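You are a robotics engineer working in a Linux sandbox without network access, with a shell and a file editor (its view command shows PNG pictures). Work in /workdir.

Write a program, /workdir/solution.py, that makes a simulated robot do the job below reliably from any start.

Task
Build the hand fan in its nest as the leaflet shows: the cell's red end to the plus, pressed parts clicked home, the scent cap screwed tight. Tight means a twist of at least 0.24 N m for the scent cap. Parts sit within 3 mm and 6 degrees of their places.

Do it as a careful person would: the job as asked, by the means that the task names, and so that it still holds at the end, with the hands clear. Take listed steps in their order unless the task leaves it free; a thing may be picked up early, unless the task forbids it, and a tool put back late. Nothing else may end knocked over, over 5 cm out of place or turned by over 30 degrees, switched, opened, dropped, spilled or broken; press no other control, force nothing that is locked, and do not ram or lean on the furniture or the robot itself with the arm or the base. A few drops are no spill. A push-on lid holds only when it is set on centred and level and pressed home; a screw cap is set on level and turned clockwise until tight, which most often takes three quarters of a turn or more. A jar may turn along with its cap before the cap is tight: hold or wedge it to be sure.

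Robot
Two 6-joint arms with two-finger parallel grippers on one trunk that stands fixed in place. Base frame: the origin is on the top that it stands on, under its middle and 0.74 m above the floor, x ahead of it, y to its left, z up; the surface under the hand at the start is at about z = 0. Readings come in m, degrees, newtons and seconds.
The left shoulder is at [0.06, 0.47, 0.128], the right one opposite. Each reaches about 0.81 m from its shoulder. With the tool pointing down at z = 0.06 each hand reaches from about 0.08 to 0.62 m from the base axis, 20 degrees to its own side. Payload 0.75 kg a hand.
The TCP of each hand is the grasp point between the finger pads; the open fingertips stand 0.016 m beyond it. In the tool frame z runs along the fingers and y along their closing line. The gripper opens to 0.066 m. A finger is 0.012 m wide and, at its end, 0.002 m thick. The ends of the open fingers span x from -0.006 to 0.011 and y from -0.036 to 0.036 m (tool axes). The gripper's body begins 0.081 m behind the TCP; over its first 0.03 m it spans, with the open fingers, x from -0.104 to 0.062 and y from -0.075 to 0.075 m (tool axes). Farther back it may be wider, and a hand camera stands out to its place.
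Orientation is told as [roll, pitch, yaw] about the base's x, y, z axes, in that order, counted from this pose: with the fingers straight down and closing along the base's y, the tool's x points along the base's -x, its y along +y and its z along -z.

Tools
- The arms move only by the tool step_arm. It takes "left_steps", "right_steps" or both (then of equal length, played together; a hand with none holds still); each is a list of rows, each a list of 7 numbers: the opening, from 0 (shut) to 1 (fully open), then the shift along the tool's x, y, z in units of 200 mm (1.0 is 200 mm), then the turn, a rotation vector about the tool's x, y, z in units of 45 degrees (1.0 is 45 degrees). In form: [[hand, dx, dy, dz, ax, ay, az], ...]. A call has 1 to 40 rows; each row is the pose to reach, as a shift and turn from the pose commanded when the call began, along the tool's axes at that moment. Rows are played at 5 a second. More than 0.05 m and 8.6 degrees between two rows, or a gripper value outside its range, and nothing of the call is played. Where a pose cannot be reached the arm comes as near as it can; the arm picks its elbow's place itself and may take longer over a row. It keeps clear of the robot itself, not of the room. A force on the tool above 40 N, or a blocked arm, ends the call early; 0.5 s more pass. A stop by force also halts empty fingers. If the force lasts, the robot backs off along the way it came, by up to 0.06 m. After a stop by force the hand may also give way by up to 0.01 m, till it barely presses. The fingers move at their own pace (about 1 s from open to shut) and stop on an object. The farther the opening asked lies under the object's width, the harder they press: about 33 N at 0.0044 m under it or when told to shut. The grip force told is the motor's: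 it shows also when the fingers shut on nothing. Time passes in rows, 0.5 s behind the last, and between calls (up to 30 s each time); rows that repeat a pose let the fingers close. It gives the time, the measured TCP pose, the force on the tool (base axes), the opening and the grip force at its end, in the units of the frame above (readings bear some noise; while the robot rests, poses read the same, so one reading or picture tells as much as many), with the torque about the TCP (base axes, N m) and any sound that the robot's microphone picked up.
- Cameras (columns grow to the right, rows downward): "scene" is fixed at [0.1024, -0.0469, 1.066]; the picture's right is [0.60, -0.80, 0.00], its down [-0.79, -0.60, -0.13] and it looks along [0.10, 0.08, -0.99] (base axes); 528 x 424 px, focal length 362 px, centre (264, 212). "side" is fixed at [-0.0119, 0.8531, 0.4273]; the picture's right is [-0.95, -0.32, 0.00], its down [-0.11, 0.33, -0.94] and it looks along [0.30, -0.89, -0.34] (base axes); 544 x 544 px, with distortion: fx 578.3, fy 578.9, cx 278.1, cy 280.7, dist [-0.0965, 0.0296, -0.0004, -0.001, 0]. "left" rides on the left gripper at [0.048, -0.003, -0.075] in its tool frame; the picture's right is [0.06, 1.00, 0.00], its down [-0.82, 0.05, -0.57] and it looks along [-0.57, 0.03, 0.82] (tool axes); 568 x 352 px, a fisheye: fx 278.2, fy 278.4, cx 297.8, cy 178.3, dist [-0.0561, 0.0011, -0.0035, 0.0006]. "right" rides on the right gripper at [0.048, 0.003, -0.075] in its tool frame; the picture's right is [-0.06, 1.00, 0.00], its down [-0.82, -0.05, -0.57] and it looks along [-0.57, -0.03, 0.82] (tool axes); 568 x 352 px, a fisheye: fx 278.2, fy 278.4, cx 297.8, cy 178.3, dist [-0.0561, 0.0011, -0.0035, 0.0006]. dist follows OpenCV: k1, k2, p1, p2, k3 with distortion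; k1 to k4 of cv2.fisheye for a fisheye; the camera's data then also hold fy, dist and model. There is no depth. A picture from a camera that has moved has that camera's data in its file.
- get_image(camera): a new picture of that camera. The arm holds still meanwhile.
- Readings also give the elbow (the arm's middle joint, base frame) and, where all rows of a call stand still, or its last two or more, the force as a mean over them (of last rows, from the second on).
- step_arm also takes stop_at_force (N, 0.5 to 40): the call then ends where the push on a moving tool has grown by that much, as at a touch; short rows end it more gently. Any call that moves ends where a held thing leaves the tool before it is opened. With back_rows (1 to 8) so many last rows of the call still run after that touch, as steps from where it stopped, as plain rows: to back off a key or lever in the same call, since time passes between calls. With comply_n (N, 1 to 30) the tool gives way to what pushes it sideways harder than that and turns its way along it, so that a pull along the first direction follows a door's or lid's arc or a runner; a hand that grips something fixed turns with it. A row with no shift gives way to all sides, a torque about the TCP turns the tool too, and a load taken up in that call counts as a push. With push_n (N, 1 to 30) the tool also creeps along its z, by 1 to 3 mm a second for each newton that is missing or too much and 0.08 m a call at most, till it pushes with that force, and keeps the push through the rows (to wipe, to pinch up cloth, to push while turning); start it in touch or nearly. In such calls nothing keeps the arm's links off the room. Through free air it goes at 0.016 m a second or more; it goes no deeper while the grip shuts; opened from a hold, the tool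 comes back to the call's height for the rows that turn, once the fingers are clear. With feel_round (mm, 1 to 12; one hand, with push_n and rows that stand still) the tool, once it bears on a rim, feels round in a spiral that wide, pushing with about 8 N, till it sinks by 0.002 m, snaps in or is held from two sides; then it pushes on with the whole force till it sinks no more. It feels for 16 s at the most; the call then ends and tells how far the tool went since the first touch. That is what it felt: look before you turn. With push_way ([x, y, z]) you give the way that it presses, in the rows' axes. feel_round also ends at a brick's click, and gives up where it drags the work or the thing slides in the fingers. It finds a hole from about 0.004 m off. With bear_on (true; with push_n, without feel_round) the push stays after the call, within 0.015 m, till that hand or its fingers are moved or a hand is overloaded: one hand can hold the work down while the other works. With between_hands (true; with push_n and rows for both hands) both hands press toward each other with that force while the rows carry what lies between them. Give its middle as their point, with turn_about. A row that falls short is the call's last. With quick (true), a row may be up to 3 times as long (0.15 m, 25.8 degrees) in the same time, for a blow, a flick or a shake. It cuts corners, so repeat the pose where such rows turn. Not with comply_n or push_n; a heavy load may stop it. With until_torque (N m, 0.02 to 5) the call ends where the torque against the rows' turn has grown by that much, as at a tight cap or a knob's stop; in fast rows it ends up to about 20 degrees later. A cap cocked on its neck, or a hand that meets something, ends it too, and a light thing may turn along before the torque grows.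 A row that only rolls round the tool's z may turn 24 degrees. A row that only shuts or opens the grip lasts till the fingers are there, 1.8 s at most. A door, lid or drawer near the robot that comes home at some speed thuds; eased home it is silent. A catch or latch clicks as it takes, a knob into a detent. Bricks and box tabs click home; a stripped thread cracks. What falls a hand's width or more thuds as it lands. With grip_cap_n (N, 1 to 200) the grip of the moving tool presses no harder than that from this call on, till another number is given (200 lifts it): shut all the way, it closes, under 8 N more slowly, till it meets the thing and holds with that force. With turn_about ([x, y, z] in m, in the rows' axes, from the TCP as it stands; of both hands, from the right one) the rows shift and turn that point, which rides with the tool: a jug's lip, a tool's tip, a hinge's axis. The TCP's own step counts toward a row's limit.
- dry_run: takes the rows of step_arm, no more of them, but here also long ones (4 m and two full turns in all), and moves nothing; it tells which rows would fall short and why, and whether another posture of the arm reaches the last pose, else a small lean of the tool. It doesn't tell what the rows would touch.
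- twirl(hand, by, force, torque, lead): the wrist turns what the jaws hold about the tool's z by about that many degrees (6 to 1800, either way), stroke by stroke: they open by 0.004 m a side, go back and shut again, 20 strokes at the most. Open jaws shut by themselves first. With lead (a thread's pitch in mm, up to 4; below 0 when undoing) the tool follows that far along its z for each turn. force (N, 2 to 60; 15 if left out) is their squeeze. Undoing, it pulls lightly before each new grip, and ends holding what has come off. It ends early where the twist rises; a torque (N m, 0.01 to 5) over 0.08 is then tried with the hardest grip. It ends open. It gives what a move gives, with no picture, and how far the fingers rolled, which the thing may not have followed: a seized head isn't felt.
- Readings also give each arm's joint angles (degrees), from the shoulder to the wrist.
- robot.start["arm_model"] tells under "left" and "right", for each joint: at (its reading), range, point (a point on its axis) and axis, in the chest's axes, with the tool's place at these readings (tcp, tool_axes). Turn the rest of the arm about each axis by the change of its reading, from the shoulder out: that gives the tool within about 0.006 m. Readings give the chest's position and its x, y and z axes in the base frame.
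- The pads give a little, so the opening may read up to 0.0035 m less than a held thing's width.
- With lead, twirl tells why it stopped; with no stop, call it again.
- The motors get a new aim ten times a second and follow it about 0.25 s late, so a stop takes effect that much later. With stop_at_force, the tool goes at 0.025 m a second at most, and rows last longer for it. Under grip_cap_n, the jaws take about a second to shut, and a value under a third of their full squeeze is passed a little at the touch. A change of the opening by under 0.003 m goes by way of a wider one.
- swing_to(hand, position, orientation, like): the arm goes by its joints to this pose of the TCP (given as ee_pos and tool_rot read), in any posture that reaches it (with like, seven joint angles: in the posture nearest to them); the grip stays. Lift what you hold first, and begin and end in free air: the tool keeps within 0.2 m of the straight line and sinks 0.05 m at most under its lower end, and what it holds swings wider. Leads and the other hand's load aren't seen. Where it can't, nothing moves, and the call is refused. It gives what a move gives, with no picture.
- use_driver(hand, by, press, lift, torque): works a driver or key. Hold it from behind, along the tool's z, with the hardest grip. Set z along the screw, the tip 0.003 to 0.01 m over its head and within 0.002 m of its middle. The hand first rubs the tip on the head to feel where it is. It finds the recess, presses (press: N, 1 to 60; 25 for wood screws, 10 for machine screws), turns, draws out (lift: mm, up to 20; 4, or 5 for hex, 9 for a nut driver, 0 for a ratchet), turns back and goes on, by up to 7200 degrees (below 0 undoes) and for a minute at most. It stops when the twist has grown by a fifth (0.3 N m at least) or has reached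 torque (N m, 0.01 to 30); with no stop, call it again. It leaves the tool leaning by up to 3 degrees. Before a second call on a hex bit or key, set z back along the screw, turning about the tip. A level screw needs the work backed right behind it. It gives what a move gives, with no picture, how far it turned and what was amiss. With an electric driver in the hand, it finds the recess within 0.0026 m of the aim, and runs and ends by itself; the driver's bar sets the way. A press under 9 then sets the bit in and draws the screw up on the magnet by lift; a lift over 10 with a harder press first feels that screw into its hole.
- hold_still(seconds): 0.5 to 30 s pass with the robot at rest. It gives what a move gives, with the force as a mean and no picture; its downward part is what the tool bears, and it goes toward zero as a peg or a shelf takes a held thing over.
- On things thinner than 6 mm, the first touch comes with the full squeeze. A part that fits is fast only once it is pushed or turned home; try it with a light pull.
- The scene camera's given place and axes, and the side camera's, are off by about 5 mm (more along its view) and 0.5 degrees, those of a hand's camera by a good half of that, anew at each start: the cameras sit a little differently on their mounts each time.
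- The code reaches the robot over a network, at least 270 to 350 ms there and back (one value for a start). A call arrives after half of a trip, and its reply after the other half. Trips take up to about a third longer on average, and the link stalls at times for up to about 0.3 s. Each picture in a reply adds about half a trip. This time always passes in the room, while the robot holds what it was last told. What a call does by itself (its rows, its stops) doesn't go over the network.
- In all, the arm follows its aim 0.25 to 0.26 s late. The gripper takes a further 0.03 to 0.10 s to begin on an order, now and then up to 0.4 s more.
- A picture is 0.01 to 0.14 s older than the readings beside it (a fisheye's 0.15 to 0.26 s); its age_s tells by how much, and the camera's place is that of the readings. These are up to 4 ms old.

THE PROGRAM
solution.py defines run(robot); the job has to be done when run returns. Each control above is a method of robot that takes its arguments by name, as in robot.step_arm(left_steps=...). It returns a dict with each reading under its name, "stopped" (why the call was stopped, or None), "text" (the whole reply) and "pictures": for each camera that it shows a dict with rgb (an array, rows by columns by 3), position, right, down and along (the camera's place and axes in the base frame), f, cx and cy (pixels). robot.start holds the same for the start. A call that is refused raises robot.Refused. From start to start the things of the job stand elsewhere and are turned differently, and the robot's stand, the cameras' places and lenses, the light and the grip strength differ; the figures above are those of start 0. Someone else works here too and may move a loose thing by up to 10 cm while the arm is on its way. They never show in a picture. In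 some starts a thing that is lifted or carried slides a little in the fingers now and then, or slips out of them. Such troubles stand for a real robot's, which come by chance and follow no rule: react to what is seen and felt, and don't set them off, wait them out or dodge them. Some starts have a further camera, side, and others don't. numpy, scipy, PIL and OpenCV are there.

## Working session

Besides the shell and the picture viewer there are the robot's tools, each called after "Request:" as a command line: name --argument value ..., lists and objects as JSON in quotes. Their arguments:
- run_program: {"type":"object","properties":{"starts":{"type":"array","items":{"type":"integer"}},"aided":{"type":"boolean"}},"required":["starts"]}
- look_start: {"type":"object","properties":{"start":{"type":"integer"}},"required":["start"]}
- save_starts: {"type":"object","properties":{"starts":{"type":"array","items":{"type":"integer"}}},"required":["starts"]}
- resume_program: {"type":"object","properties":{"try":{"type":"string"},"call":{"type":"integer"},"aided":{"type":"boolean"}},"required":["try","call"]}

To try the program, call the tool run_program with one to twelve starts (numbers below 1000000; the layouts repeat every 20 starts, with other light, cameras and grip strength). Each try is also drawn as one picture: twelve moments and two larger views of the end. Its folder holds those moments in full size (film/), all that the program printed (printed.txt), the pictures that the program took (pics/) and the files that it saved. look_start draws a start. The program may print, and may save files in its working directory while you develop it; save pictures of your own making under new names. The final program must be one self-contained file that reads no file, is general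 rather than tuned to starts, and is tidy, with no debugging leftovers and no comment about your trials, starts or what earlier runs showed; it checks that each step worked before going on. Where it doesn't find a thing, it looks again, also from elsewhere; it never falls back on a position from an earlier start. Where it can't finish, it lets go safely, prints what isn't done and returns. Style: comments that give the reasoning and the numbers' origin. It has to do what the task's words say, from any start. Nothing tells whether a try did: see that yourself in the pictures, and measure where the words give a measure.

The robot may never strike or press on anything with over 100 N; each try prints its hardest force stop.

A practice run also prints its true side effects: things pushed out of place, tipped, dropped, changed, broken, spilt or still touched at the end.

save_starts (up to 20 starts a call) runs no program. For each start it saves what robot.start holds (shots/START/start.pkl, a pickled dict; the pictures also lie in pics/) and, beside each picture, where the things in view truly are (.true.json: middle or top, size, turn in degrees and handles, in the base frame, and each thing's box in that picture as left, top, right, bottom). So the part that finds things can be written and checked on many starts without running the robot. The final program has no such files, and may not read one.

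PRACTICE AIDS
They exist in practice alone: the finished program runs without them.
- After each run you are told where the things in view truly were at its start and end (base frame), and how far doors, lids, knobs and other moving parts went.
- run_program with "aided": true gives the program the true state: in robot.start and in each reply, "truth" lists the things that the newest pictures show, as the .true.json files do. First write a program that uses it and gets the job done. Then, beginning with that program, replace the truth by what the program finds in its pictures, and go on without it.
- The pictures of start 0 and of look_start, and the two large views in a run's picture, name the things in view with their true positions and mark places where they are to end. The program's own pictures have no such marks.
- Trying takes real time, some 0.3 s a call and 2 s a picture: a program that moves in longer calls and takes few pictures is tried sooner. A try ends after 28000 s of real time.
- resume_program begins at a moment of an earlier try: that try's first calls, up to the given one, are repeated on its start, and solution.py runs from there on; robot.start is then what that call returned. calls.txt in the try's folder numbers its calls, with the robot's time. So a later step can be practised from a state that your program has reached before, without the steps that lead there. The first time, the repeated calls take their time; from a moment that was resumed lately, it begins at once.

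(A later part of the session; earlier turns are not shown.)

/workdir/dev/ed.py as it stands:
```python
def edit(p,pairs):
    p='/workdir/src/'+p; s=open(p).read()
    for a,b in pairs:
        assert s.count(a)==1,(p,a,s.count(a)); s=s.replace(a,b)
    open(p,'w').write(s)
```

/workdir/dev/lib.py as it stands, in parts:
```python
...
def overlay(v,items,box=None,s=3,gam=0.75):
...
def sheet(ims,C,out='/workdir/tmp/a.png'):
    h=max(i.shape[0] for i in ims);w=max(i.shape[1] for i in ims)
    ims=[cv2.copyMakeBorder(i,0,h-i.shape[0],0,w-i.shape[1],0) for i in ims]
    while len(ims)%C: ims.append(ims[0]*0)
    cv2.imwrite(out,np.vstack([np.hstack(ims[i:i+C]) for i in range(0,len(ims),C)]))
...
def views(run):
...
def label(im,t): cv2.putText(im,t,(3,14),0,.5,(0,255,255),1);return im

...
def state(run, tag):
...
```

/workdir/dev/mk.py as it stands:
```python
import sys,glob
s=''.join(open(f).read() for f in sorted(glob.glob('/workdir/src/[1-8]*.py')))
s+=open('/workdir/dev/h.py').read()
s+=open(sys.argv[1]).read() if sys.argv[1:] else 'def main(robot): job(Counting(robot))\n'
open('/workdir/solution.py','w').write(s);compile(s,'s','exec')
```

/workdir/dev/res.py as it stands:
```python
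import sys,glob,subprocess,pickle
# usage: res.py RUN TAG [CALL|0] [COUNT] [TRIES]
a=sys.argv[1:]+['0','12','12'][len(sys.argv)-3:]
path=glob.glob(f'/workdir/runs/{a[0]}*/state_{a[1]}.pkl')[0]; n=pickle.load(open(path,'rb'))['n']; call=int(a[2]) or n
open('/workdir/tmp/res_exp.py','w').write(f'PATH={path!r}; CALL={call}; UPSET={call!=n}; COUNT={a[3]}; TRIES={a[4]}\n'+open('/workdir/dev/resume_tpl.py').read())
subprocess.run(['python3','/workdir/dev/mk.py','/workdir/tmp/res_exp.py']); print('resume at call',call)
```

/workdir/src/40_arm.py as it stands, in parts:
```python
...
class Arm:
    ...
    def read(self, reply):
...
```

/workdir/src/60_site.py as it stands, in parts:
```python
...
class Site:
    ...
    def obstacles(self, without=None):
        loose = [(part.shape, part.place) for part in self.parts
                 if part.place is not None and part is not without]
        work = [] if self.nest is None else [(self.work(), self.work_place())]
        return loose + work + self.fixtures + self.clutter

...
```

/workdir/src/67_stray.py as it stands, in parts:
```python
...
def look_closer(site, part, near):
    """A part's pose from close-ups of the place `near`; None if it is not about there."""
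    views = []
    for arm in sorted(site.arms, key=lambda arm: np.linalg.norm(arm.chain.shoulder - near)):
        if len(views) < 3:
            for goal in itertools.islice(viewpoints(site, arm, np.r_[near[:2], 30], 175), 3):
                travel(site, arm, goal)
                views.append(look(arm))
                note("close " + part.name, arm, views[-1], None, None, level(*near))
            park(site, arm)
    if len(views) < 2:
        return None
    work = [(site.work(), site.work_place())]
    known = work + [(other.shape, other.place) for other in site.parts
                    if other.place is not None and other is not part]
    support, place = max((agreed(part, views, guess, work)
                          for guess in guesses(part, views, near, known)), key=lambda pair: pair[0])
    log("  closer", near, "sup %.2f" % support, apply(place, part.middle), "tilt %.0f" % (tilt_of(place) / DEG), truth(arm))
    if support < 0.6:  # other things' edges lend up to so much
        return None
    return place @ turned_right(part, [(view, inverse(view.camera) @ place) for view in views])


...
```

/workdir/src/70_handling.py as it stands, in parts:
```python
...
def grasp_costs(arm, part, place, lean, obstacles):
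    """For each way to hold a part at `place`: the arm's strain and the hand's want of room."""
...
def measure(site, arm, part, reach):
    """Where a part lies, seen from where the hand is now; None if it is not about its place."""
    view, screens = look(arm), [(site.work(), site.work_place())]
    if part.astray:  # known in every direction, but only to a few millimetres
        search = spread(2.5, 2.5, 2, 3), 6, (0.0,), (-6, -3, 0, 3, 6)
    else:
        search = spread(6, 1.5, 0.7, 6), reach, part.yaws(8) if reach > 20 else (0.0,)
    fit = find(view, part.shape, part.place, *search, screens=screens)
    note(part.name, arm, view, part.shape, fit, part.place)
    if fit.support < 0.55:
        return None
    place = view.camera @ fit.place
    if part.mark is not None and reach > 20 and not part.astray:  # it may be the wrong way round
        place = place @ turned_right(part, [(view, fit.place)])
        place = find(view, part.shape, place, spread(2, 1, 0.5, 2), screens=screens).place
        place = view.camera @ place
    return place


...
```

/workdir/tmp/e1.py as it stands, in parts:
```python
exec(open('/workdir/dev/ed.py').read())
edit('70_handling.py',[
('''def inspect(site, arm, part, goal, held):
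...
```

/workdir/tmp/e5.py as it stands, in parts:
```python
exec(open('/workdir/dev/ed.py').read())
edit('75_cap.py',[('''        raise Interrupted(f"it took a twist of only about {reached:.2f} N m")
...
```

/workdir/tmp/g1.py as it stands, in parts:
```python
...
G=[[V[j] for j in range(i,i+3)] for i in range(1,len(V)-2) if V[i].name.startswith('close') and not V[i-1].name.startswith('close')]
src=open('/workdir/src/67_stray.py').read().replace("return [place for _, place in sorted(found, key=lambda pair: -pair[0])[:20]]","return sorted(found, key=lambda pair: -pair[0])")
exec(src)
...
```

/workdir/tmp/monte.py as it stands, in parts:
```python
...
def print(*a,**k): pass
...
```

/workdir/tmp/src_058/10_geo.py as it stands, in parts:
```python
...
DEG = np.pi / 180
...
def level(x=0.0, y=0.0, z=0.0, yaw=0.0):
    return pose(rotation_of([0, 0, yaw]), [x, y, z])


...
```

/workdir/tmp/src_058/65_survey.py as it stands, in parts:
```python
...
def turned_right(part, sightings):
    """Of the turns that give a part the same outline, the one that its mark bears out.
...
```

Request:
resume_program --try "058_start133" --call 254 --aided true

```text
start 133: the program ran to its end; ended at 1132 s after 439 calls; force stops 0; side effects: none; picture: runs/062_start133/film.png
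truly, at the start (base frame, m): front shell middle [0.34, 0.445, 0.017], turned -99.0 degrees; power key middle [0.433, -0.028, 0.006], turned -40.0 degrees; speed board middle [0.344, 0.295, 0.014], turned 111.0 degrees; scent pad middle [0.211, -0.083, 0.005], turned -122.0 degrees; motor middle [0.191, 0.221, 0.014], turned 98.0 degrees; five-blade impeller middle [0.421, 0.15, 0.008], turned 124.0 degrees; short cell middle [0.248, 0.016, 0.009], turned -131.0 degrees; handle cover middle [0.461, -0.115, 0.01], turned -111.0 degrees; speed wheel middle [0.272, -0.12, 0.006], turned -18.0 degrees; back grille middle [0.285, -0.311, 0.015], turned 42.0 degrees; scent cap middle [0.398, -0.266, 0.007], turned -73.0 degrees; short cell rest middle [0.37, -0.075, 0.004], turned 0.0 degrees; hand fan leaflet middle [0.639, 0.04, 0.133], turned -90.0 degrees; three-blade propeller middle [0.434, -0.369, 0.01], turned -70.0 degrees; speed knob middle [0.33, -0.4, 0.007], turned -90.0 degrees
truly, at the end (base frame, m): front shell middle [0.397, 0.04, 0.027], turned -90.0 degrees; power key middle [0.426, -0.027, 0.008], turned -92.0 degrees; speed board middle [0.344, 0.295, 0.014], turned 111.0 degrees; scent pad middle [0.211, -0.083, 0.005], turned -122.0 degrees; five-blade impeller middle [0.45, 0.041, 0.042], turned 121.0 degrees; short cell middle [0.248, 0.016, 0.009], turned -131.0 degrees; handle cover middle [0.461, -0.115, 0.01], turned -111.0 degrees; speed wheel middle [0.272, -0.12, 0.006], turned -18.0 degrees; back grille middle [0.285, -0.311, 0.015], turned 42.0 degrees; scent cap middle [0.398, -0.266, 0.007], turned -73.0 degrees; battery lid middle [0.325, -0.485, 0.009], turned -88.0 degrees; speed knob middle [0.33, -0.4, 0.007], turned -90.0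 degrees; long cell middle [0.305, -0.595, 0.013], turned -90.0 degrees; long cell rest middle [0.325, -0.595, 0.004], turned -90.0 degrees; three-blade propeller middle [0.434, -0.369, 0.01], turned -70.0 degrees; back guard middle [0.465, -0.545, 0.022], turned -90.0 degrees
fitting the power key: it is no longer where it was
fitting the power key: neither hand can reach it
fitting the power key: neither hand can reach it
fitting the power key: neither hand can reach it
fitting the power key: neither hand can reach it
fitting the power key: it is no longer where it was
fitting the power key: neither hand can reach it
left: ['fitting the power key']
```

```bash
cd /workdir; grep -v "merit\|found\|mark" $(ls -d runs/* | tail -1)/notes.txt | cut -c1-200 | head -70
```

```text
  closer [424.13 -26.62   6.  ] sup 0.81 [427.73 -27.71   7.33] tilt 90 ['er key [426 -27   8] y-92 t90']
  plan inf 2.5066233461421943
## power key right False lean 70 [266.    60.02   7.51]
  v17 r power key sup 0.84 n 110 [ 3.59  1.6  -0.95 -1.09  0.76 -0.  ] er key [426 -27   8] y-92 t90
  v18 r power key sup 0.54 n 110 [ 0.08  0.04 -0.15  0.01 -0.03 -0.  ] er key [426 -27   8] y-92 t90
      ~ 320 None [ 0.17 -1.16  0.32] [-0.5  0.2  2.4] [-0.14  0.02  0.47  0.07 -0.47  0.16]
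!! fitting the power key it is no longer where it was ['er key [426 -27   8] y-92 t90'] ['er key [426 -27   8] y-92 t90'] None
  closer [424.42 -28.61   6.  ] sup 0.81 [427.79 -27.61   7.16] tilt 90 ['er key [426 -27   8] y-92 t90']
  plan inf 2.5066233461421943
      ~ 327 0 [ 1.09 -0.71 -3.65] [ 0.2  0.1 -4.1] [-0.14  0.02  0.47  0.07 -0.47  0.16]
!! fitting the power key neither hand can reach it ['er key [426 -27   8] y-92 t90'] ['er key [426 -27   8] y-92 t90'] None
  closer [427.79 -27.61   7.16] sup 0.80 [427.79 -27.63   7.58] tilt 92 ['er key [426 -27   8] y-92 t90']
  plan inf 2.5066233461421943
      ~ 327 0 [ 1.09 -0.71 -3.65] [ 0.2  0.1 -4.1] [-0.14  0.02  0.47  0.07 -0.47  0.16]
!! fitting the power key neither hand can reach it ['er key [426 -27   8] y-92 t90'] ['er key [426 -27   8] y-92 t90'] None
  closer [427.79 -27.63   7.58] sup 0.78 [427.92 -27.73   7.07] tilt 91 ['er key [426 -27   8] y-92 t90']
  plan inf 2.5066233461421943
      ~ 327 0 [ 1.09 -0.71 -3.65] [ 0.2  0.1 -4.1] [-0.14  0.02  0.47  0.07 -0.47  0.16]
!! fitting the power key neither hand can reach it ['er key [426 -27   8] y-92 t90'] ['er key [426 -27   8] y-92 t90'] None
  closer [427.92 -27.73   7.07] sup 0.78 [427.87 -27.79   7.08] tilt 91 ['er key [426 -27   8] y-92 t90']
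  plan inf 2.5066233461421943
      ~ 327 0 [ 1.09 -0.71 -3.65] [ 0.2  0.1 -4.1] [-0.14  0.02  0.47  0.07 -0.47  0.16]
!! fitting the power key neither hand can reach it ['er key [426 -27   8] y-92 t90'] ['er key [426 -27   8] y-92 t90'] None
  closer [427.87 -27.79   7.08] sup 0.79 [427.59 -27.72   7.26] tilt 90 ['er key [426 -27   8] y-92 t90']
  plan inf 2.5066233461421943
## power key right False lean 70 [266.    60.09   7.5 ]
  v104 r power key sup 0.80 n 111 [ 0.32  1.28 -0.96 -2.67  2.05 -0.07] er key [426 -27   8] y-92 t90
  v105 r power key sup 0.48 n 110 [ 2.38 -0.59 -0.82 -0.94  0.33  0.02] er key [426 -27   8] y-92 t90
      ~ 626 None [ 0.81 -0.11 -0.11] [-3.3 -6.6  1.2] [-0.05  0.01  0.4   0.1  -0.29  0.15]
!! fitting the power key it is no longer where it was ['er key [426 -27   8] y-92 t90'] ['er key [426 -27   8] y-92 t90'] None
  closer [424.27 -28.47   6.  ] sup 0.82 [427.83 -27.74   7.17] tilt 90 ['er key [426 -27   8] y-92 t90']
  plan inf 2.5066233461421943
      ~ 633 0 [-0.64  0.24 -0.22] [ 0.1  0.3 -4. ] [-0.05  0.01  0.4   0.1  -0.29  0.15]
!! fitting the power key neither hand can reach it ['er key [426 -27   8] y-92 t90'] ['er key [426 -27   8] y-92 t90'] None
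cpu 209.074084852
```

```bash
cd /workdir; cat > tmp/g3.py <<'EOF'
exec(open('/workdir/dev/lib.py').read())
V=views('062_start133'); site=state('058_start133','done2'); key=site.parts[3]
ims=[label(overlay(V[i],[(key.shape,V[i].place)],None,280),'%d'%i) for i in (17,18,104,105)]+[cv2.resize(V[i].rgb[50:330,150:430,::-1],(280,280)) for i in (17,18,104,105)]
sheet(ims,4)
for i in (17,104):
  key.place=V[i].expected; key.astray=True; print(key.place[:3,2:].T)
  obs=site.obstacles(without=key)
  for arm in site.arms:
    for lean in (40,50,70,90):
        print(arm.side,lean,grasp_costs(arm,key,key.place,lean*DEG,obs).min(),grasp_costs(arm,key,key.place,lean*DEG,[]).min())
EOF
python3 tmp/g3.py
```

```text
[[ -1.    -0.    -0.  ]
 [433.73 -27.68   7.35]]
left 40 inf inf
left 50 inf 2.856533938146278
left 70 4.641277787795574 1.3265313656724729
left 90 inf 3.075522564990485
right 40 inf inf
right 50 inf 2.868864553832294
right 70 3.7533447696913895 0.4385983475682877
right 90 3.818163882285599 2.1130587576933215
[[ -1.    -0.02  -0.  ]
 [433.59 -27.63   7.27]]
left 40 inf inf
left 50 inf 2.578682015838053
left 70 4.8150243565047965 1.6124505624813095
left 90 inf 2.9434060180121877
right 40 inf inf
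right 50 inf 2.5881380773599036
right 70 3.6311756373835475 0.4286018433600613
right 90 3.958232098125289 2.253896908151568
```

View /workdir/tmp/a.png

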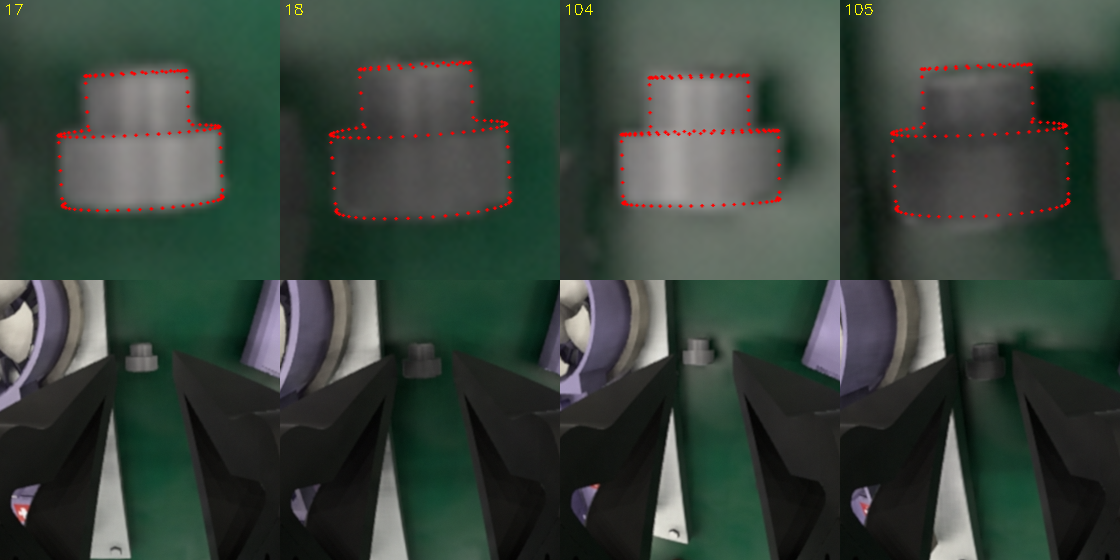

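```bash
cd /workdir; python3 - <<'EOF'
exec(open('/workdir/dev/ed.py').read())
edit('70_handling.py',[("    if fit.support < 0.55:\n        return None","    if fit.support < (0.55 if reach > 20 else 0.4):  # from close by, it lies in the hand's shade\n        return None")])
edit('67_stray.py',[("""    return place @ turned_right(part, [(view, inverse""","""    if not part.looks:  # any turn about its own axis will do: take one with a level grasp
        return place @ level(yaw=np.arctan2(place[2, 1], place[2, 0]))
    return place @ turned_right(part, [(view, inverse""")])
EOF
python3 dev/res.py 058_start133 done2 254 1 7
```

```text
resume at call 254
```

Request:
resume_program --try "058_start133" --call 254 --aided true

```text
start 133: the program ran to its end; ended at 609 s after 167 calls; force stops 0; side effects: none; picture: runs/063_start133/film.png
truly, at the start (base frame, m): front shell middle [0.34, 0.445, 0.017], turned -99.0 degrees; power key middle [0.433, -0.028, 0.006], turned -40.0 degrees; speed board middle [0.344, 0.295, 0.014], turned 111.0 degrees; scent pad middle [0.211, -0.083, 0.005], turned -122.0 degrees; motor middle [0.191, 0.221, 0.014], turned 98.0 degrees; five-blade impeller middle [0.421, 0.15, 0.008], turned 124.0 degrees; short cell middle [0.248, 0.016, 0.009], turned -131.0 degrees; handle cover middle [0.461, -0.115, 0.01], turned -111.0 degrees; speed wheel middle [0.272, -0.12, 0.006], turned -18.0 degrees; back grille middle [0.285, -0.311, 0.015], turned 42.0 degrees; scent cap middle [0.398, -0.266, 0.007], turned -73.0 degrees; short cell rest middle [0.37, -0.075, 0.004], turned 0.0 degrees; hand fan leaflet middle [0.639, 0.04, 0.133], turned -90.0 degrees; three-blade propeller middle [0.434,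 -0.369, 0.01], turned -70.0 degrees; speed knob middle [0.33, -0.4, 0.007], turned -90.0 degrees
truly, at the end (base frame, m): front shell middle [0.397, 0.041, 0.027], turned -90.0 degrees; power key middle [0.394, 0.041, 0.028], turned 9.0 degrees; speed board middle [0.344, 0.295, 0.014], turned 111.0 degrees; scent pad middle [0.211, -0.083, 0.005], turned -122.0 degrees; motor middle [0.45, 0.041, 0.03], turned 98.0 degrees; five-blade impeller middle [0.45, 0.041, 0.042], turned 121.0 degrees; short cell middle [0.248, 0.015, 0.009], turned -131.0 degrees; handle cover middle [0.461, -0.115, 0.01], turned -111.0 degrees; speed wheel middle [0.272, -0.12, 0.006], turned -18.0 degrees; back grille middle [0.285, -0.311, 0.015], turned 42.0 degrees; scent cap middle [0.398, -0.266, 0.007], turned -73.0 degrees; battery lid middle [0.325, -0.485, 0.009], turned -88.0 degrees; speed knob middle [0.33, -0.4, 0.007], turned -90.0 degrees; long cell middle [0.305, -0.595, 0.013], turned -90.0 degrees; long cell middle [0.345, -0.595, 0.013], turned -90.0 degrees; long cell rest middle [0.325, -0.595, 0.004], turned -90.0 degrees
left: []
```

```bash
cd /workdir; grep -v "merit\|found\|mark" $(ls -d runs/* | tail -1)/notes.txt | cut -c1-200 | head -70
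```

```text
  closer [424.54 -28.92   6.  ] sup 0.81 [427.55 -27.51   7.25] tilt 89 ['er key [426 -27   8] y-92 t90']
  plan inf 2.5066233461421943
## power key right False lean 70 [265.99  59.76   7.42]
  v17 r power key sup 0.77 n 111 [ 2.08  0.28 -1.    0.23  0.17 -0.02] er key [426 -27   8] y-92 t90
  v18 r power key sup 0.50 n 110 [ 3.51 -0.06 -0.38 -0.05  0.68 -0.  ] er key [426 -27   8] y-92 t90
  miss [ 0.41 -1.83  0.08] width 13.5 23.5
  down 6.036544841829219
  plan 12.968127085658935 2.5066233461421943
!m power key [426. -27.   8.] -> [257.  59.   7.] tilt 90
## power key left False lean 40 [230. 240.   0.]
  v19 l power key sup 0.86 n 87 [-0.95  2.08 -3.01 -0.27 -3.16 -0.05] er key [257  59   7] y-92 t90
  v20 l power key sup 0.89 n 80 [ 0.83  0.26 -0.99  0.51 -0.75 -0.04] er key [257  59   7] y-92 t90
  miss [-0.31 -0.34  0.44] width 13.6 22.5
  down -0.04022822627039879
  plan 2.514005695120162 2.5066233461421943
!m power key [257.  59.   7.] -> [227. 242.   6.] tilt 0
## power key left True lean 10 [396.61  39.83  25.5 ]
  v21 l power key sup 0.94 n 86 [-0.    0.58 -1.13  0.12  0.13  0.2 ] er key [227 242   6] y-73 t0
  v22 l power key sup 0.82 n 92 [ 0.57  0.26 -0.01 -0.29 -0.15 -0.07] er key [227 242   6] y-73 t0
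  miss [ 0.38 -0.81  0.05] width 13.700000000000001 22.7
  v23 l power key held sup 0.82 n 44 [ 0.22 -0.05  0.07 -0.26 -0.53  0.  ] er key [228 242  22] y-72 t1
  v24 l power key held sup 0.78 n 45 [-0.18  0.2  -0.11  0.17 -0.   -0.  ] er key [351 144  44] y8 t1
  v25 l power key held sup 0.50 n 44 [-0.06 -0.03 -0.14  0.05  0.    0.  ] er key [391  40  46] y8 t1
  v26 l work sup 0.71 n 309 [-1.24  1.11  0.25 -0.13  0.73  0.39]
  peck (0, 0) [-0.32 -1.29 10.08]
    F 0 [-0.08  0.17  8.86] [ 4.6 -7.3 -0.7] []
    F 0 [-0.79  0.15  5.55] [-0.5 -1.2  3.2] []
    F 0 [-0.78  0.94  4.34] [-2.3  2.   4.3] []
    press 2 [0.06 0.39 4.06] [ 1.6 -5.3  4.7] []
    press 4 [1.61 0.69 2.86] [ 2.2 -3.3  8.3] []
    press 4 [ 1.17  0.86 -0.45] [ 2.  -1.1  3.1] []
    press 4 [ 1.08  0.65 -0.95] [  8.6 -10.6   0.9] []
  v27 l work sup 0.73 n 354 [-0.84  1.26  0.27  0.06  0.7   0.31]
  v28 l seated sup 0.96 n 53 [ 1.53 -0.33 -2.04 -0.1  -0.58 -0.  ] er key [394  41  28] y9 t0
== checkpoint done3 call 420
cpu 38.208757889
```

```bash
cd /workdir; python3 dev/mk.py
```

```text
(no output)
```

Request:
run_program --starts '[144,145,146,147,148,149,150,151,152,153,154,155]'

```text
start 144: the program ran to its end; ended at 1300 s after 904 calls; force stops 0; side effects: none; picture: runs/064_start144/film.png
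truly, at the start (base frame, m): front shell middle [0.395, 0.095, 0.017], turned -75.0 degrees; power key middle [0.26, 0.136, 0.006], turned 166.0 degrees; speed board middle [0.587, 0.236, 0.014], turned 156.0 degrees; scent pad middle [0.292, -0.167, 0.005], turned 30.0 degrees; motor middle [0.479, -0.137, 0.014], turned -86.0 degrees; five-blade impeller middle [0.468, 0.277, 0.008], turned -43.0 degrees; short cell middle [0.242, -0.105, 0.009], turned 11.0 degrees; handle cover middle [0.485, -0.23, 0.01], turned 30.0 degrees; speed wheel middle [0.238, -0.347, 0.006], turned -103.0 degrees; back grille middle [0.371, -0.313, 0.015], turned -129.0 degrees; scent cap middle [0.558, -0.374, 0.007], turned 52.0 degrees; short cell rest middle [0.37, -0.175, 0.004], turned 0.0 degrees; hand fan leaflet middle [0.639, -0.06, 0.133], turned -90.0 degrees; three-blade propeller middle [0.434, -0.469, 0.01], turned -70.0 degrees; speed knob middle [0.33, -0.5, 0.007], turned -90.0 degrees
truly, at the end (base frame, m): front shell middle [0.397, -0.06, 0.027], turned -90.0 degrees; power key middle [0.393, -0.06, 0.028], turned 100.0 degrees; speed board middle [0.393, -0.06, 0.049], turned -89.0 degrees; scent pad middle [0.449, -0.059, 0.068], turned -20.0 degrees; motor middle [0.449, -0.059, 0.03], turned -86.0 degrees; five-blade impeller middle [0.449, -0.059, 0.042], turned -94.0 degrees; short cell middle [0.343, -0.06, 0.038], turned -89.0 degrees; handle cover middle [0.36, -0.06, 0.045], turned -89.0 degrees; speed wheel middle [0.393, -0.06, 0.061], turned -144.0 degrees; back grille middle [0.449, -0.059, 0.053], turned -95.0 degrees; scent cap middle [0.449, -0.059, 0.07], turned 73.0 degrees; speed knob middle [0.33, -0.5, 0.007], turned -90.0 degrees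; battery lid middle [0.325, -0.585, 0.009], turned -88.0 degrees; three-blade propeller middle [0.434, -0.469, 0.01], turned -70.0 degrees; long cell middle [0.305, -0.695, 0.013], turned -90.0 degrees; long cell middle [0.345, -0.695, 0.013], turned -90.0 degrees
fitting the speed board: the fingers did not close on it
The scent cap has taken a twist of 0.32 N m.
The fan is built.

start 145: the program ran to its end; ended at 1228 s after 888 calls; force stops 0; side effects: none; picture: runs/064_start145/film.png
truly, at the start (base frame, m): front shell middle [0.381, 0.114, 0.017], turned -102.0 degrees; power key middle [0.467, 0.021, 0.006], turned -104.0 degrees; speed board middle [0.305, 0.357, 0.014], turned 100.0 degrees; scent pad middle [0.259, -0.302, 0.005], turned 49.0 degrees; motor middle [0.402, 0.207, 0.014], turned -141.0 degrees; five-blade impeller middle [0.309, 0.23, 0.008], turned 0.0 degrees; short cell middle [0.387, -0.23, 0.009], turned 35.0 degrees; handle cover middle [0.416, -0.136, 0.01], turned -106.0 degrees; speed wheel middle [0.174, -0.069, 0.006], turned 170.0 degrees; back grille middle [0.263, -0.225, 0.015], turned -94.0 degrees; scent cap middle [0.164, -0.235, 0.007], turned 109.0 degrees; short cell rest middle [0.32, -0.125, 0.004], turned 0.0 degrees; hand fan leaflet middle [0.591, -0.002, 0.133], turned -90.0 degrees; three-blade propeller middle [0.384, -0.419, 0.01], turned -70.0 degrees; speed knob middle [0.28, -0.45, 0.007], turned -90.0 degrees
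truly, at the end (base frame, m): front shell middle [0.348, -0.01, 0.027], turned -90.0 degrees; speed board middle [0.344, -0.01, 0.049], turned -90.0 degrees; scent pad middle [0.401, -0.01, 0.068], turned -33.0 degrees; motor middle [0.401, -0.01, 0.03], turned -162.0 degrees; five-blade impeller middle [0.401, -0.01, 0.042], turned -22.0 degrees; short cell middle [0.295, -0.01, 0.037], turned -90.0 degrees; handle cover middle [0.312, -0.01, 0.045], turned -90.0 degrees; speed wheel middle [0.344, -0.01, 0.061], turned 148.0 degrees; back grille middle [0.401, -0.01, 0.053], turned -141.0 degrees; scent cap middle [0.401, -0.01, 0.07], turned -13.0 degrees; speed knob middle [0.28, -0.45, 0.007], turned -90.0 degrees; battery lid middle [0.275, -0.535, 0.009], turned -88.0 degrees; three-blade propeller middle [0.384, -0.419, 0.01], turned -70.0 degrees; long cell middle [0.255, -0.645, 0.013], turned -90.0 degrees; long cell middle [0.295, -0.645, 0.013], turned -90.0 degrees; long cell rest middle [0.275, -0.645, 0.004], turned -90.0 degrees
The scent cap has taken a twist of 0.29 N m.
The fan is built.

start 146: the program ran to its end; ended at 1643 s after 1243 calls; force stops 0; side effects: none; picture: runs/064_start146/film.png
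truly, at the start (base frame, m): front shell middle [0.255, 0.176, 0.017], turned -87.0 degrees; power key middle [0.268, 0.006, 0.006], turned -6.0 degrees; speed board middle [0.1, 0.146, 0.014], turned -95.0 degrees; scent pad middle [0.38, -0.077, 0.005], turned -125.0 degrees; motor middle [0.434, 0.285, 0.014], turned -21.0 degrees; five-blade impeller middle [0.362, 0.351, 0.008], turned 72.0 degrees; short cell middle [0.342, -0.148, 0.009], turned -23.0 degrees; handle cover middle [0.419, -0.016, 0.01], turned 86.0 degrees; speed wheel middle [0.277, -0.191, 0.006], turned 162.0 degrees; back grille middle [0.199, -0.048, 0.015], turned -95.0 degrees; scent cap middle [0.283, -0.099, 0.007], turned 43.0 degrees; short cell rest middle [0.32, -0.025, 0.004], turned 0.0 degrees; hand fan leaflet middle [0.589, 0.105, 0.133], turned -89.0 degrees; three-blade propeller middle [0.384, -0.319, 0.01], turned -70.0 degrees; speed knob middle [0.28, -0.35, 0.007], turned -90.0 degrees; battery lid middle [0.275, -0.435, 0.009], turned -88.0 degrees
truly, at the end (base frame, m): front shell middle [0.348, 0.091, 0.027], turned -90.0 degrees; power key middle [0.344, 0.091, 0.028], turned 56.0 degrees; speed board middle [0.344, 0.09, 0.049], turned -90.0 degrees; scent pad middle [0.401, 0.091, 0.068], turned -140.0 degrees; motor middle [0.401, 0.091, 0.03], turned -36.0 degrees; five-blade impeller middle [0.401, 0.09, 0.042], turned 49.0 degrees; short cell middle [0.295, 0.091, 0.037], turned -90.0 degrees; handle cover middle [0.312, 0.091, 0.045], turned -90.0 degrees; speed wheel middle [0.344, 0.09, 0.061], turned 162.0 degrees; back grille middle [0.401, 0.091, 0.053], turned -67.0 degrees; scent cap middle [0.401, 0.091, 0.07], turned 32.0 degrees; battery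 lid middle [0.275, -0.435, 0.009], turned -88.0 degrees; long cell middle [0.255, -0.545, 0.013], turned -90.0 degrees; long cell middle [0.295, -0.545, 0.013], turned -90.0 degrees; speed knob middle [0.28, -0.35, 0.007], turned -90.0 degrees; long cell rest middle [0.275, -0.545, 0.004], turned -90.0 degrees
fitting the front shell: stopped in row 18 (left hand): the held thing left the tool; the commanded pose is now the measured one
fitting the front shell: it has turned in the fingers
fitting the motor: it is no longer where it was
The scent cap has taken a twist of 0.28 N m.
The fan is built.

start 147: the program ran to its end; ended at 1994 s after 1586 calls; force stops 0; side effects: none; picture: runs/064_start147/film.png
truly, at the start (base frame, m): front shell middle [0.376, 0.115, 0.017], turned -64.0 degrees; power key middle [0.463, 0.382, 0.006], turned -23.0 degrees; speed board middle [0.262, 0.363, 0.014], turned 167.0 degrees; scent pad middle [0.294, -0.2, 0.005], turned 35.0 degrees; motor middle [0.531, 0.288, 0.014], turned 28.0 degrees; five-blade impeller middle [0.299, 0.288, 0.008], turned 40.0 degrees; short cell middle [0.546, -0.219, 0.009], turned 13.0 degrees; handle cover middle [0.223, -0.126, 0.01], turned 95.0 degrees; speed wheel middle [0.456, -0.155, 0.006], turned 17.0 degrees; back grille middle [0.422, -0.07, 0.015], turned -114.0 degrees; scent cap middle [0.37, -0.161, 0.007], turned -178.0 degrees; short cell rest middle [0.32, -0.075, 0.004], turned 0.0 degrees; hand fan leaflet middle [0.589, 0.04, 0.133], turned -90.0 degrees; three-blade propeller middle [0.384, -0.369, 0.01], turned -70.0 degrees; speed knob middle [0.28, -0.4, 0.007], turned -90.0 degrees; battery lid middle [0.275, -0.485, 0.009], turned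 -88.0 degrees
truly, at the end (base frame, m): front shell middle [0.348, 0.04, 0.027], turned -90.0 degrees; power key middle [0.344, 0.04, 0.028], turned 33.0 degrees; speed board middle [0.344, 0.04, 0.049], turned -91.0 degrees; scent pad middle [0.4, 0.04, 0.068], turned 54.0 degrees; motor middle [0.4, 0.04, 0.03], turned 49.0 degrees; five-blade impeller middle [0.4, 0.039, 0.042], turned 9.0 degrees; short cell middle [0.294, 0.04, 0.037], turned -90.0 degrees; handle cover middle [0.311, 0.04, 0.045], turned -90.0 degrees; speed wheel middle [0.344, 0.04, 0.061], turned -40.0 degrees; back grille middle [0.4, 0.04, 0.053], turned -64.0 degrees; scent cap middle [0.4, 0.04, 0.07], turned -151.0 degrees; battery lid middle [0.275, -0.485, 0.009], turned -88.0 degrees; speed knob middle [0.28, -0.4, 0.007], turned -90.0 degrees; long cell middle [0.255, -0.595, 0.013], turned -90.0 degrees; three-blade propeller middle [0.384, -0.369, 0.01], turned -70.0 degrees; long cell middle [0.295, -0.595, 0.013], turned -90.0 degrees
fitting the power key: it does not go into its seat
fitting the power key: it does not go into its seat
The scent cap has taken a twist of 0.31 N m.
The fan is built.

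start 148: the program ran to its end; ended at 1509 s after 1117 calls; force stops 0; side effects: none; picture: runs/064_start148/film.png
truly, at the start (base frame, m): front shell middle [0.229, 0.051, 0.017], turned -66.0 degrees; power key middle [0.314, 0.157, 0.006], turned 55.0 degrees; speed board middle [0.38, 0.188, 0.014], turned -86.0 degrees; scent pad middle [0.249, -0.238, 0.005], turned -33.0 degrees; motor middle [0.354, 0.087, 0.014], turned -84.0 degrees; five-blade impeller middle [0.229, 0.184, 0.008], turned 97.0 degrees; short cell middle [0.422, 0.04, 0.009], turned -137.0 degrees; handle cover middle [0.275, -0.331, 0.01], turned 49.0 degrees; speed wheel middle [0.229, -0.155, 0.006], turned -53.0 degrees; back grille middle [0.518, -0.376, 0.015], turned 120.0 degrees; scent cap middle [0.154, -0.105, 0.007], turned -164.0 degrees; short cell rest middle [0.32, -0.175, 0.004], turned 0.0 degrees; hand fan leaflet middle [0.589, -0.06, 0.133], turned -90.0 degrees; three-blade propeller middle [0.384, -0.469, 0.01], turned -70.0 degrees
truly, at the end (base frame, m): front shell middle [0.347, -0.06, 0.027], turned -90.0 degrees; power key middle [0.343, -0.06, 0.028], turned 33.0 degrees; speed board middle [0.343, -0.059, 0.049], turned -90.0 degrees; scent pad middle [0.399, -0.059, 0.068], turned -98.0 degrees; motor middle [0.399, -0.06, 0.03], turned -84.0 degrees; five-blade impeller middle [0.4, -0.06, 0.042], turned 58.0 degrees; short cell middle [0.293, -0.06, 0.037], turned -90.0 degrees; handle cover middle [0.31, -0.06, 0.045], turned -90.0 degrees; speed wheel middle [0.343, -0.059, 0.061], turned -54.0 degrees; back grille middle [0.399, -0.06, 0.053], turned 39.0 degrees; scent cap middle [0.399, -0.06, 0.07], turned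 120.0 degrees; speed knob middle [0.28, -0.5, 0.007], turned -90.0 degrees; three-blade propeller middle [0.384, -0.469, 0.01], turned -70.0 degrees; battery lid middle [0.275, -0.585, 0.009], turned -88.0 degrees; long cell middle [0.255, -0.695, 0.013], turned -90.0 degrees; long cell middle [0.295, -0.695, 0.013], turned -90.0 degrees
fitting the five-blade impeller: the fingers did not close on it
tightening the scent cap: it took a twist of only about 0.24 N m
The scent cap has taken a twist of 0.26 N m.
The fan is built.

start 149: the program ran to its end; ended at 1118 s after 819 calls; force stops 0; side effects: none; picture: runs/064_start149/film.png
truly, at the start (base frame, m): front shell middle [0.146, 0.288, 0.017], turned -159.0 degrees; power key middle [0.172, 0.159, 0.006], turned 163.0 degrees; speed board middle [0.425, 0.206, 0.014], turned 32.0 degrees; scent pad middle [0.129, -0.226, 0.005], turned 64.0 degrees; motor middle [0.331, 0.216, 0.014], turned -30.0 degrees; five-blade impeller middle [0.189, 0.045, 0.008], turned -148.0 degrees; short cell middle [0.24, -0.128, 0.009], turned 74.0 degrees; handle cover middle [0.33, -0.175, 0.01], turned -93.0 degrees; speed wheel middle [0.132, -0.057, 0.006], turned 111.0 degrees; back grille middle [0.312, -0.291, 0.015], turned 87.0 degrees; scent cap middle [0.169, -0.358, 0.007], turned -110.0 degrees; hand fan leaflet middle [0.489, -0.06, 0.133], turned -90.0 degrees; short cell rest middle [0.22, -0.175, 0.004], turned 0.0 degrees; three-blade propeller middle [0.284, -0.469, 0.01], turned -70.0 degrees
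truly, at the end (base frame, m): front shell middle [0.248, -0.06, 0.027], turned -90.0 degrees; power key middle [0.245, -0.06, 0.028], turned 62.0 degrees; speed board middle [0.245, -0.06, 0.049], turned -89.0 degrees; scent pad middle [0.301, -0.06, 0.068], turned 21.0 degrees; motor middle [0.301, -0.06, 0.03], turned -50.0 degrees; five-blade impeller middle [0.301, -0.06, 0.042], turned -167.0 degrees; short cell middle [0.195, -0.06, 0.038], turned -90.0 degrees; handle cover middle [0.212, -0.06, 0.045], turned -90.0 degrees; speed wheel middle [0.245, -0.06, 0.061], turned 172.0 degrees; back grille middle [0.301, -0.06, 0.053], turned 83.0 degrees; scent cap middle [0.301, -0.06, 0.07], turned -88.0 degrees; three-blade propeller middle [0.284, -0.469, 0.01], turned -70.0 degrees; speed knob middle [0.18, -0.5, 0.007], turned -90.0 degrees; battery lid middle [0.175, -0.585, 0.009], turned -88.0 degrees; back guard middle [0.315, -0.645, 0.022], turned -90.0 degrees; long cell middle [0.195, -0.695, 0.013], turned -90.0 degrees
The scent cap has taken a twist of 0.28 N m.
The fan is built.

start 150: the program ran to its end; ended at 1326 s after 973 calls; force stops 0; side effects: none; picture: runs/064_start150/film.png
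truly, at the start (base frame, m): front shell middle [0.171, 0.016, 0.017], turned -13.0 degrees; power key middle [0.16, 0.33, 0.006], turned 157.0 degrees; speed board middle [0.243, 0.241, 0.014], turned -33.0 degrees; scent pad middle [0.562, -0.242, 0.005], turned -135.0 degrees; motor middle [0.348, 0.208, 0.014], turned 173.0 degrees; five-blade impeller middle [0.497, 0.367, 0.008], turned 66.0 degrees; short cell middle [0.328, -0.139, 0.009], turned -30.0 degrees; handle cover middle [0.415, -0.05, 0.01], turned -95.0 degrees; speed wheel middle [0.177, -0.275, 0.006], turned 179.0 degrees; back grille middle [0.427, -0.167, 0.015], turned -67.0 degrees; scent cap middle [0.426, -0.262, 0.007], turned -134.0 degrees; short cell rest middle [0.32, -0.075, 0.004], turned 0.0 degrees; hand fan leaflet middle [0.589, 0.04, 0.133], turned -90.0 degrees; three-blade propeller middle [0.384, -0.369, 0.01], turned -70.0 degrees; speed knob middle [0.28, -0.4, 0.007], turned -90.0 degrees; battery lid middle [0.275, -0.485, 0.009], turned -88.0 degrees
truly, at the end (base frame, m): front shell middle [0.348, 0.04, 0.027], turned -90.0 degrees; speed board middle [0.344, 0.04, 0.049], turned -91.0 degrees; scent pad middle [0.4, 0.04, 0.068], turned -9.0 degrees; motor middle [0.401, 0.04, 0.03], turned 153.0 degrees; five-blade impeller middle [0.401, 0.04, 0.042], turned 28.0 degrees; short cell middle [0.295, 0.04, 0.037], turned -90.0 degrees; handle cover middle [0.312, 0.04, 0.045], turned -90.0 degrees; speed wheel middle [0.344, 0.04, 0.061], turned -163.0 degrees; back grille middle [0.401, 0.04, 0.053], turned -60.0 degrees; scent cap middle [0.401, 0.04, 0.07], turned -102.0 degrees; battery lid middle [0.275, -0.485, 0.009], turned -88.0 degrees; speed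 knob middle [0.28, -0.4, 0.007], turned -90.0 degrees; three-blade propeller middle [0.384, -0.369, 0.01], turned -70.0 degrees; long cell middle [0.255, -0.595, 0.013], turned -90.0 degrees; long cell middle [0.295, -0.595, 0.013], turned -90.0 degrees; long cell rest middle [0.275, -0.595, 0.004], turned -90.0 degrees
fitting the speed board: it is no longer where it was
The scent cap has taken a twist of 0.27 N m.
The fan is built.

start 151: the program ran to its end; ended at 1514 s after 1058 calls; force stops 0; side effects: none; picture: runs/064_start151/film.png
truly, at the start (base frame, m): front shell middle [0.272, 0.038, 0.017], turned -86.0 degrees; power key middle [0.299, 0.216, 0.006], turned 131.0 degrees; speed board middle [0.092, 0.101, 0.014], turned -153.0 degrees; scent pad middle [0.349, -0.367, 0.005], turned -68.0 degrees; motor middle [0.409, 0.24, 0.014], turned 99.0 degrees; five-blade impeller middle [0.126, 0.213, 0.008], turned 112.0 degrees; short cell middle [0.077, -0.095, 0.009], turned 132.0 degrees; handle cover middle [0.326, -0.184, 0.01], turned -82.0 degrees; speed wheel middle [0.087, 0.025, 0.006], turned 130.0 degrees; back grille middle [0.262, -0.332, 0.015], turned -70.0 degrees; scent cap middle [0.117, -0.259, 0.007], turned 151.0 degrees; hand fan leaflet middle [0.489, -0.06, 0.133], turned -90.0 degrees; short cell rest middle [0.22, -0.175, 0.004], turned 0.0 degrees; three-blade propeller middle [0.284, -0.469, 0.01], turned -70.0 degrees; speed knob middle [0.18, -0.5, 0.007], turned -90.0 degrees
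truly, at the end (base frame, m): front shell middle [0.247, -0.06, 0.027], turned -90.0 degrees; power key middle [0.243, -0.06, 0.028], turned -9.0 degrees; speed board middle [0.243, -0.06, 0.049], turned -90.0 degrees; scent pad middle [0.349, -0.367, 0.005], turned -68.0 degrees; motor middle [0.299, -0.06, 0.03], turned 79.0 degrees; five-blade impeller middle [0.299, -0.059, 0.042], turned -178.0 degrees; short cell middle [0.193, -0.061, 0.038], turned -90.0 degrees; handle cover middle [0.21, -0.06, 0.045], turned -90.0 degrees; speed wheel middle [0.003, 0.064, 0.006], turned 84.0 degrees; back grille middle [0.262, -0.332, 0.015], turned -70.0 degrees; scent cap middle [0.117, -0.259, 0.007], turned 151.0 degrees; three-blade propeller middle [0.284, -0.469, 0.01], turned -70.0 degrees; speed knob middle [0.18, -0.5, 0.007], turned -90.0 degrees; battery lid middle [0.175, -0.585, 0.009], turned -88.0 degrees; back guard middle [0.315, -0.645, 0.022], turned -90.0 degrees; long cell middle [0.195, -0.695, 0.013], turned -90.0 degrees
fitting the power key: there is no free way for the hand
fitting the speed wheel: it is no longer where it was
fitting the speed wheel: it is not to be seen
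fitting the speed wheel: it is not to be seen
fitting the speed wheel: it is not to be seen
fitting the speed wheel: it is not to be seen
fitting the speed wheel: it is not to be seen
fitting the speed wheel: it is not to be seen
fitting the speed wheel: it is not to be seen
fitting the speed wheel: it is not to be seen
fitting the speed wheel: it is not to be seen
fitting the speed wheel: it is not to be seen
fitting the speed wheel: it is not to be seen
Not done: fitting the speed wheel, fitting the back grille, fitting the scent pad, fitting the scent cap, tightening the scent cap

start 152: the program ran to its end; ended at 1221 s after 914 calls; force stops 0; side effects: none; picture: runs/064_start152/film.png
truly, at the start (base frame, m): front shell middle [0.268, 0.056, 0.017], turned -49.0 degrees; power key middle [0.323, -0.169, 0.006], turned -84.0 degrees; speed board middle [0.136, 0.215, 0.014], turned 147.0 degrees; scent pad middle [0.2, -0.14, 0.005], turned -158.0 degrees; motor middle [0.228, 0.197, 0.014], turned 114.0 degrees; five-blade impeller middle [0.372, 0.246, 0.008], turned -68.0 degrees; short cell middle [0.28, -0.129, 0.009], turned -81.0 degrees; handle cover middle [0.324, -0.248, 0.01], turned 87.0 degrees; speed wheel middle [0.245, -0.273, 0.006], turned 176.0 degrees; back grille middle [0.351, -0.332, 0.015], turned -102.0 degrees; scent cap middle [0.23, -0.324, 0.007], turned 164.0 degrees; hand fan leaflet middle [0.544, -0.046, 0.133], turned -90.0 degrees; short cell rest middle [0.27, -0.175, 0.004], turned 0.0 degrees; three-blade propeller middle [0.334, -0.469, 0.01], turned -70.0 degrees; speed knob middle [0.23, -0.5, 0.007], turned -90.0 degrees
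truly, at the end (base frame, m): front shell middle [0.297, -0.059, 0.027], turned -90.0 degrees; power key middle [0.293, -0.06, 0.028], turned -124.0 degrees; speed board middle [0.293, -0.06, 0.049], turned -89.0 degrees; scent pad middle [0.349, -0.06, 0.068], turned 172.0 degrees; motor middle [0.349, -0.059, 0.03], turned 113.0 degrees; five-blade impeller middle [0.349, -0.059, 0.042], turned -94.0 degrees; short cell middle [0.243, -0.06, 0.038], turned -90.0 degrees; handle cover middle [0.26, -0.059, 0.045], turned -90.0 degrees; speed wheel middle [0.293, -0.06, 0.061], turned -163.0 degrees; back grille middle [0.349, -0.059, 0.053], turned -70.0 degrees; scent cap middle [0.349, -0.059, 0.07], turned 161.0 degrees; speed knob middle [0.23, -0.5, 0.007], turned -90.0 degrees; three-blade propeller middle [0.334, -0.469, 0.01], turned -70.0 degrees; battery lid middle [0.225, -0.585, 0.009], turned -88.0 degrees; back guard middle [0.365, -0.645, 0.022], turned -90.0 degrees; long cell middle [0.245, -0.695, 0.013], turned -90.0 degrees
fitting the back grille: it has slid in the fingers
The scent cap has taken a twist of 0.31 N m.
The fan is built.

start 153: the program ran to its end; ended at 1728 s after 1286 calls; force stops 0; side effects: none; picture: runs/064_start153/film.png
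truly, at the start (base frame, m): front shell middle [0.34, 0.445, 0.017], turned -99.0 degrees; power key middle [0.433, -0.028, 0.006], turned -40.0 degrees; speed board middle [0.344, 0.295, 0.014], turned 111.0 degrees; scent pad middle [0.211, -0.083, 0.005], turned -122.0 degrees; motor middle [0.192, 0.221, 0.014], turned 98.0 degrees; five-blade impeller middle [0.421, 0.149, 0.008], turned 124.0 degrees; short cell middle [0.248, 0.015, 0.009], turned -131.0 degrees; handle cover middle [0.461, -0.115, 0.01], turned -111.0 degrees; speed wheel middle [0.272, -0.12, 0.006], turned -18.0 degrees; back grille middle [0.285, -0.311, 0.015], turned 42.0 degrees; scent cap middle [0.398, -0.266, 0.007], turned -73.0 degrees; short cell rest middle [0.37, -0.075, 0.004], turned 0.0 degrees; hand fan leaflet middle [0.639, 0.04, 0.133], turned -90.0 degrees; three-blade propeller middle [0.434, -0.369, 0.01], turned -70.0 degrees; speed knob middle [0.33, -0.4, 0.007], turned -90.0 degrees
truly, at the end (base frame, m): front shell middle [0.398, 0.04, 0.027], turned -90.0 degrees; power key middle [0.395, 0.04, 0.028], turned -27.0 degrees; speed board middle [0.395, 0.04, 0.049], turned -89.0 degrees; scent pad middle [0.451, 0.04, 0.068], turned -133.0 degrees; motor middle [0.451, 0.04, 0.03], turned 156.0 degrees; five-blade impeller middle [0.451, 0.041, 0.042], turned 122.0 degrees; short cell middle [0.345, 0.04, 0.037], turned -89.0 degrees; handle cover middle [0.362, 0.04, 0.045], turned -90.0 degrees; speed wheel middle [0.395, 0.04, 0.061], turned -16.0 degrees; back grille middle [0.451, 0.04, 0.053], turned 56.0 degrees; scent cap middle [0.451, 0.04, 0.07], turned -54.0 degrees; battery lid middle [0.325, -0.485, 0.009], turned -88.0 degrees; speed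 knob middle [0.33, -0.4, 0.007], turned -90.0 degrees; long cell middle [0.305, -0.595, 0.013], turned -90.0 degrees; long cell middle [0.345, -0.595, 0.013], turned -90.0 degrees; long cell rest middle [0.325, -0.595, 0.004], turned -90.0 degrees
fitting the scent pad: the hand does not get to it
The scent cap has taken a twist of 0.29 N m.
The fan is built.

start 154: the program ran to its end; ended at 1257 s after 928 calls; force stops 0; side effects: none; picture: runs/064_start154/film.png
truly, at the start (base frame, m): front shell middle [0.444, 0.393, 0.017], turned 103.0 degrees; power key middle [0.266, -0.028, 0.006], turned 39.0 degrees; speed board middle [0.189, 0.206, 0.014], turned 161.0 degrees; scent pad middle [0.249, -0.148, 0.005], turned -61.0 degrees; motor middle [0.294, 0.113, 0.014], turned 84.0 degrees; five-blade impeller middle [0.306, 0.233, 0.008], turned -7.0 degrees; short cell middle [0.232, -0.238, 0.009], turned 54.0 degrees; handle cover middle [0.441, -0.217, 0.01], turned 151.0 degrees; speed wheel middle [0.352, -0.156, 0.006], turned -177.0 degrees; back grille middle [0.184, -0.064, 0.015], turned 57.0 degrees; scent cap middle [0.177, -0.149, 0.007], turned 19.0 degrees; short cell rest middle [0.32, -0.075, 0.004], turned 0.0 degrees; hand fan leaflet middle [0.583, 0.078, 0.133], turned -90.0 degrees; three-blade propeller middle [0.384, -0.369, 0.01], turned -70.0 degrees; speed knob middle [0.28, -0.4, 0.007], turned -90.0 degrees; battery lid middle [0.275, -0.485, 0.009], turned -88.0 degrees
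truly, at the end (base frame, m): front shell middle [0.348, 0.04, 0.027], turned -90.0 degrees; speed board middle [0.345, 0.04, 0.049], turned -90.0 degrees; motor middle [0.401, 0.04, 0.03], turned 24.0 degrees; five-blade impeller middle [0.401, 0.04, 0.042], turned -22.0 degrees; short cell middle [0.295, 0.04, 0.037], turned -90.0 degrees; handle cover middle [0.312, 0.04, 0.045], turned -90.0 degrees; speed wheel middle [0.345, 0.04, 0.061], turned -161.0 degrees; back grille middle [0.401, 0.04, 0.053], turned 99.0 degrees; scent cap middle [0.401, 0.04, 0.07], turned 12.0 degrees; battery lid middle [0.275, -0.485, 0.009], turned -88.0 degrees; speed knob middle [0.28, -0.4, 0.007], turned -90.0 degrees; long cell middle [0.255, -0.595, 0.013], turned -90.0 degrees; three-blade propeller middle [0.384, -0.369, 0.01], turned -70.0 degrees; long cell middle [0.295, -0.595, 0.013], turned -90.0 degrees; long cell rest middle [0.275, -0.595, 0.004], turned -90.0 degrees; back guard middle [0.415, -0.545, 0.022], turned -90.0 degrees
The scent cap has taken a twist of 0.30 N m.
The fan is built.

start 155: the program ran to its end; ended at 1228 s after 873 calls; force stops 0; side effects: none; picture: runs/064_start155/film.png
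truly, at the start (base frame, m): front shell middle [0.32, 0.095, 0.017], turned -36.0 degrees; power key middle [0.27, 0.212, 0.006], turned -85.0 degrees; speed board middle [0.334, 0.229, 0.014], turned 168.0 degrees; scent pad middle [0.349, -0.328, 0.005], turned 137.0 degrees; motor middle [0.111, -0.044, 0.014], turned -64.0 degrees; five-blade impeller middle [0.108, 0.143, 0.008], turned 25.0 degrees; short cell middle [0.182, -0.169, 0.009], turned 162.0 degrees; handle cover middle [0.2, -0.324, 0.01], turned 127.0 degrees; speed wheel middle [0.409, -0.25, 0.006], turned -21.0 degrees; back grille middle [0.369, -0.168, 0.015], turned -145.0 degrees; scent cap middle [0.326, -0.269, 0.007], turned -151.0 degrees; hand fan leaflet middle [0.542, -0.041, 0.133], turned -91.0 degrees; short cell rest middle [0.27, -0.175, 0.004], turned 0.0 degrees; three-blade propeller middle [0.334, -0.469, 0.01], turned -70.0 degrees; speed knob middle [0.23, -0.5, 0.007], turned -90.0 degrees; battery lid middle [0.225, -0.585, 0.009], turned -88.0 degrees
truly, at the end (base frame, m): front shell middle [0.297, -0.06, 0.027], turned -90.0 degrees; power key middle [0.293, -0.06, 0.028], turned 135.0 degrees; speed board middle [0.293, -0.06, 0.049], turned -90.0 degrees; scent pad middle [0.349, -0.06, 0.068], turned 143.0 degrees; motor middle [0.349, -0.06, 0.03], turned -108.0 degrees; five-blade impeller middle [0.349, -0.061, 0.042], turned 18.0 degrees; short cell middle [0.243, -0.06, 0.037], turned -90.0 degrees; handle cover middle [0.26, -0.06, 0.045], turned -90.0 degrees; speed wheel middle [0.293, -0.06, 0.061], turned -4.0 degrees; back grille middle [0.349, -0.06, 0.053], turned -161.0 degrees; scent cap middle [0.349, -0.06, 0.07], turned -159.0 degrees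; speed knob middle [0.23, -0.5, 0.007], turned -90.0 degrees; three-blade propeller middle [0.334, -0.469, 0.01], turned -70.0 degrees; battery lid middle [0.225, -0.585, 0.009], turned -88.0 degrees; back guard middle [0.365, -0.645, 0.022], turned -90.0 degrees; long cell middle [0.245, -0.695, 0.013], turned -90.0 degrees
fitting the motor: it is no longer where it was
The scent cap has taken a twist of 0.30 N m.
The fan is built.
```

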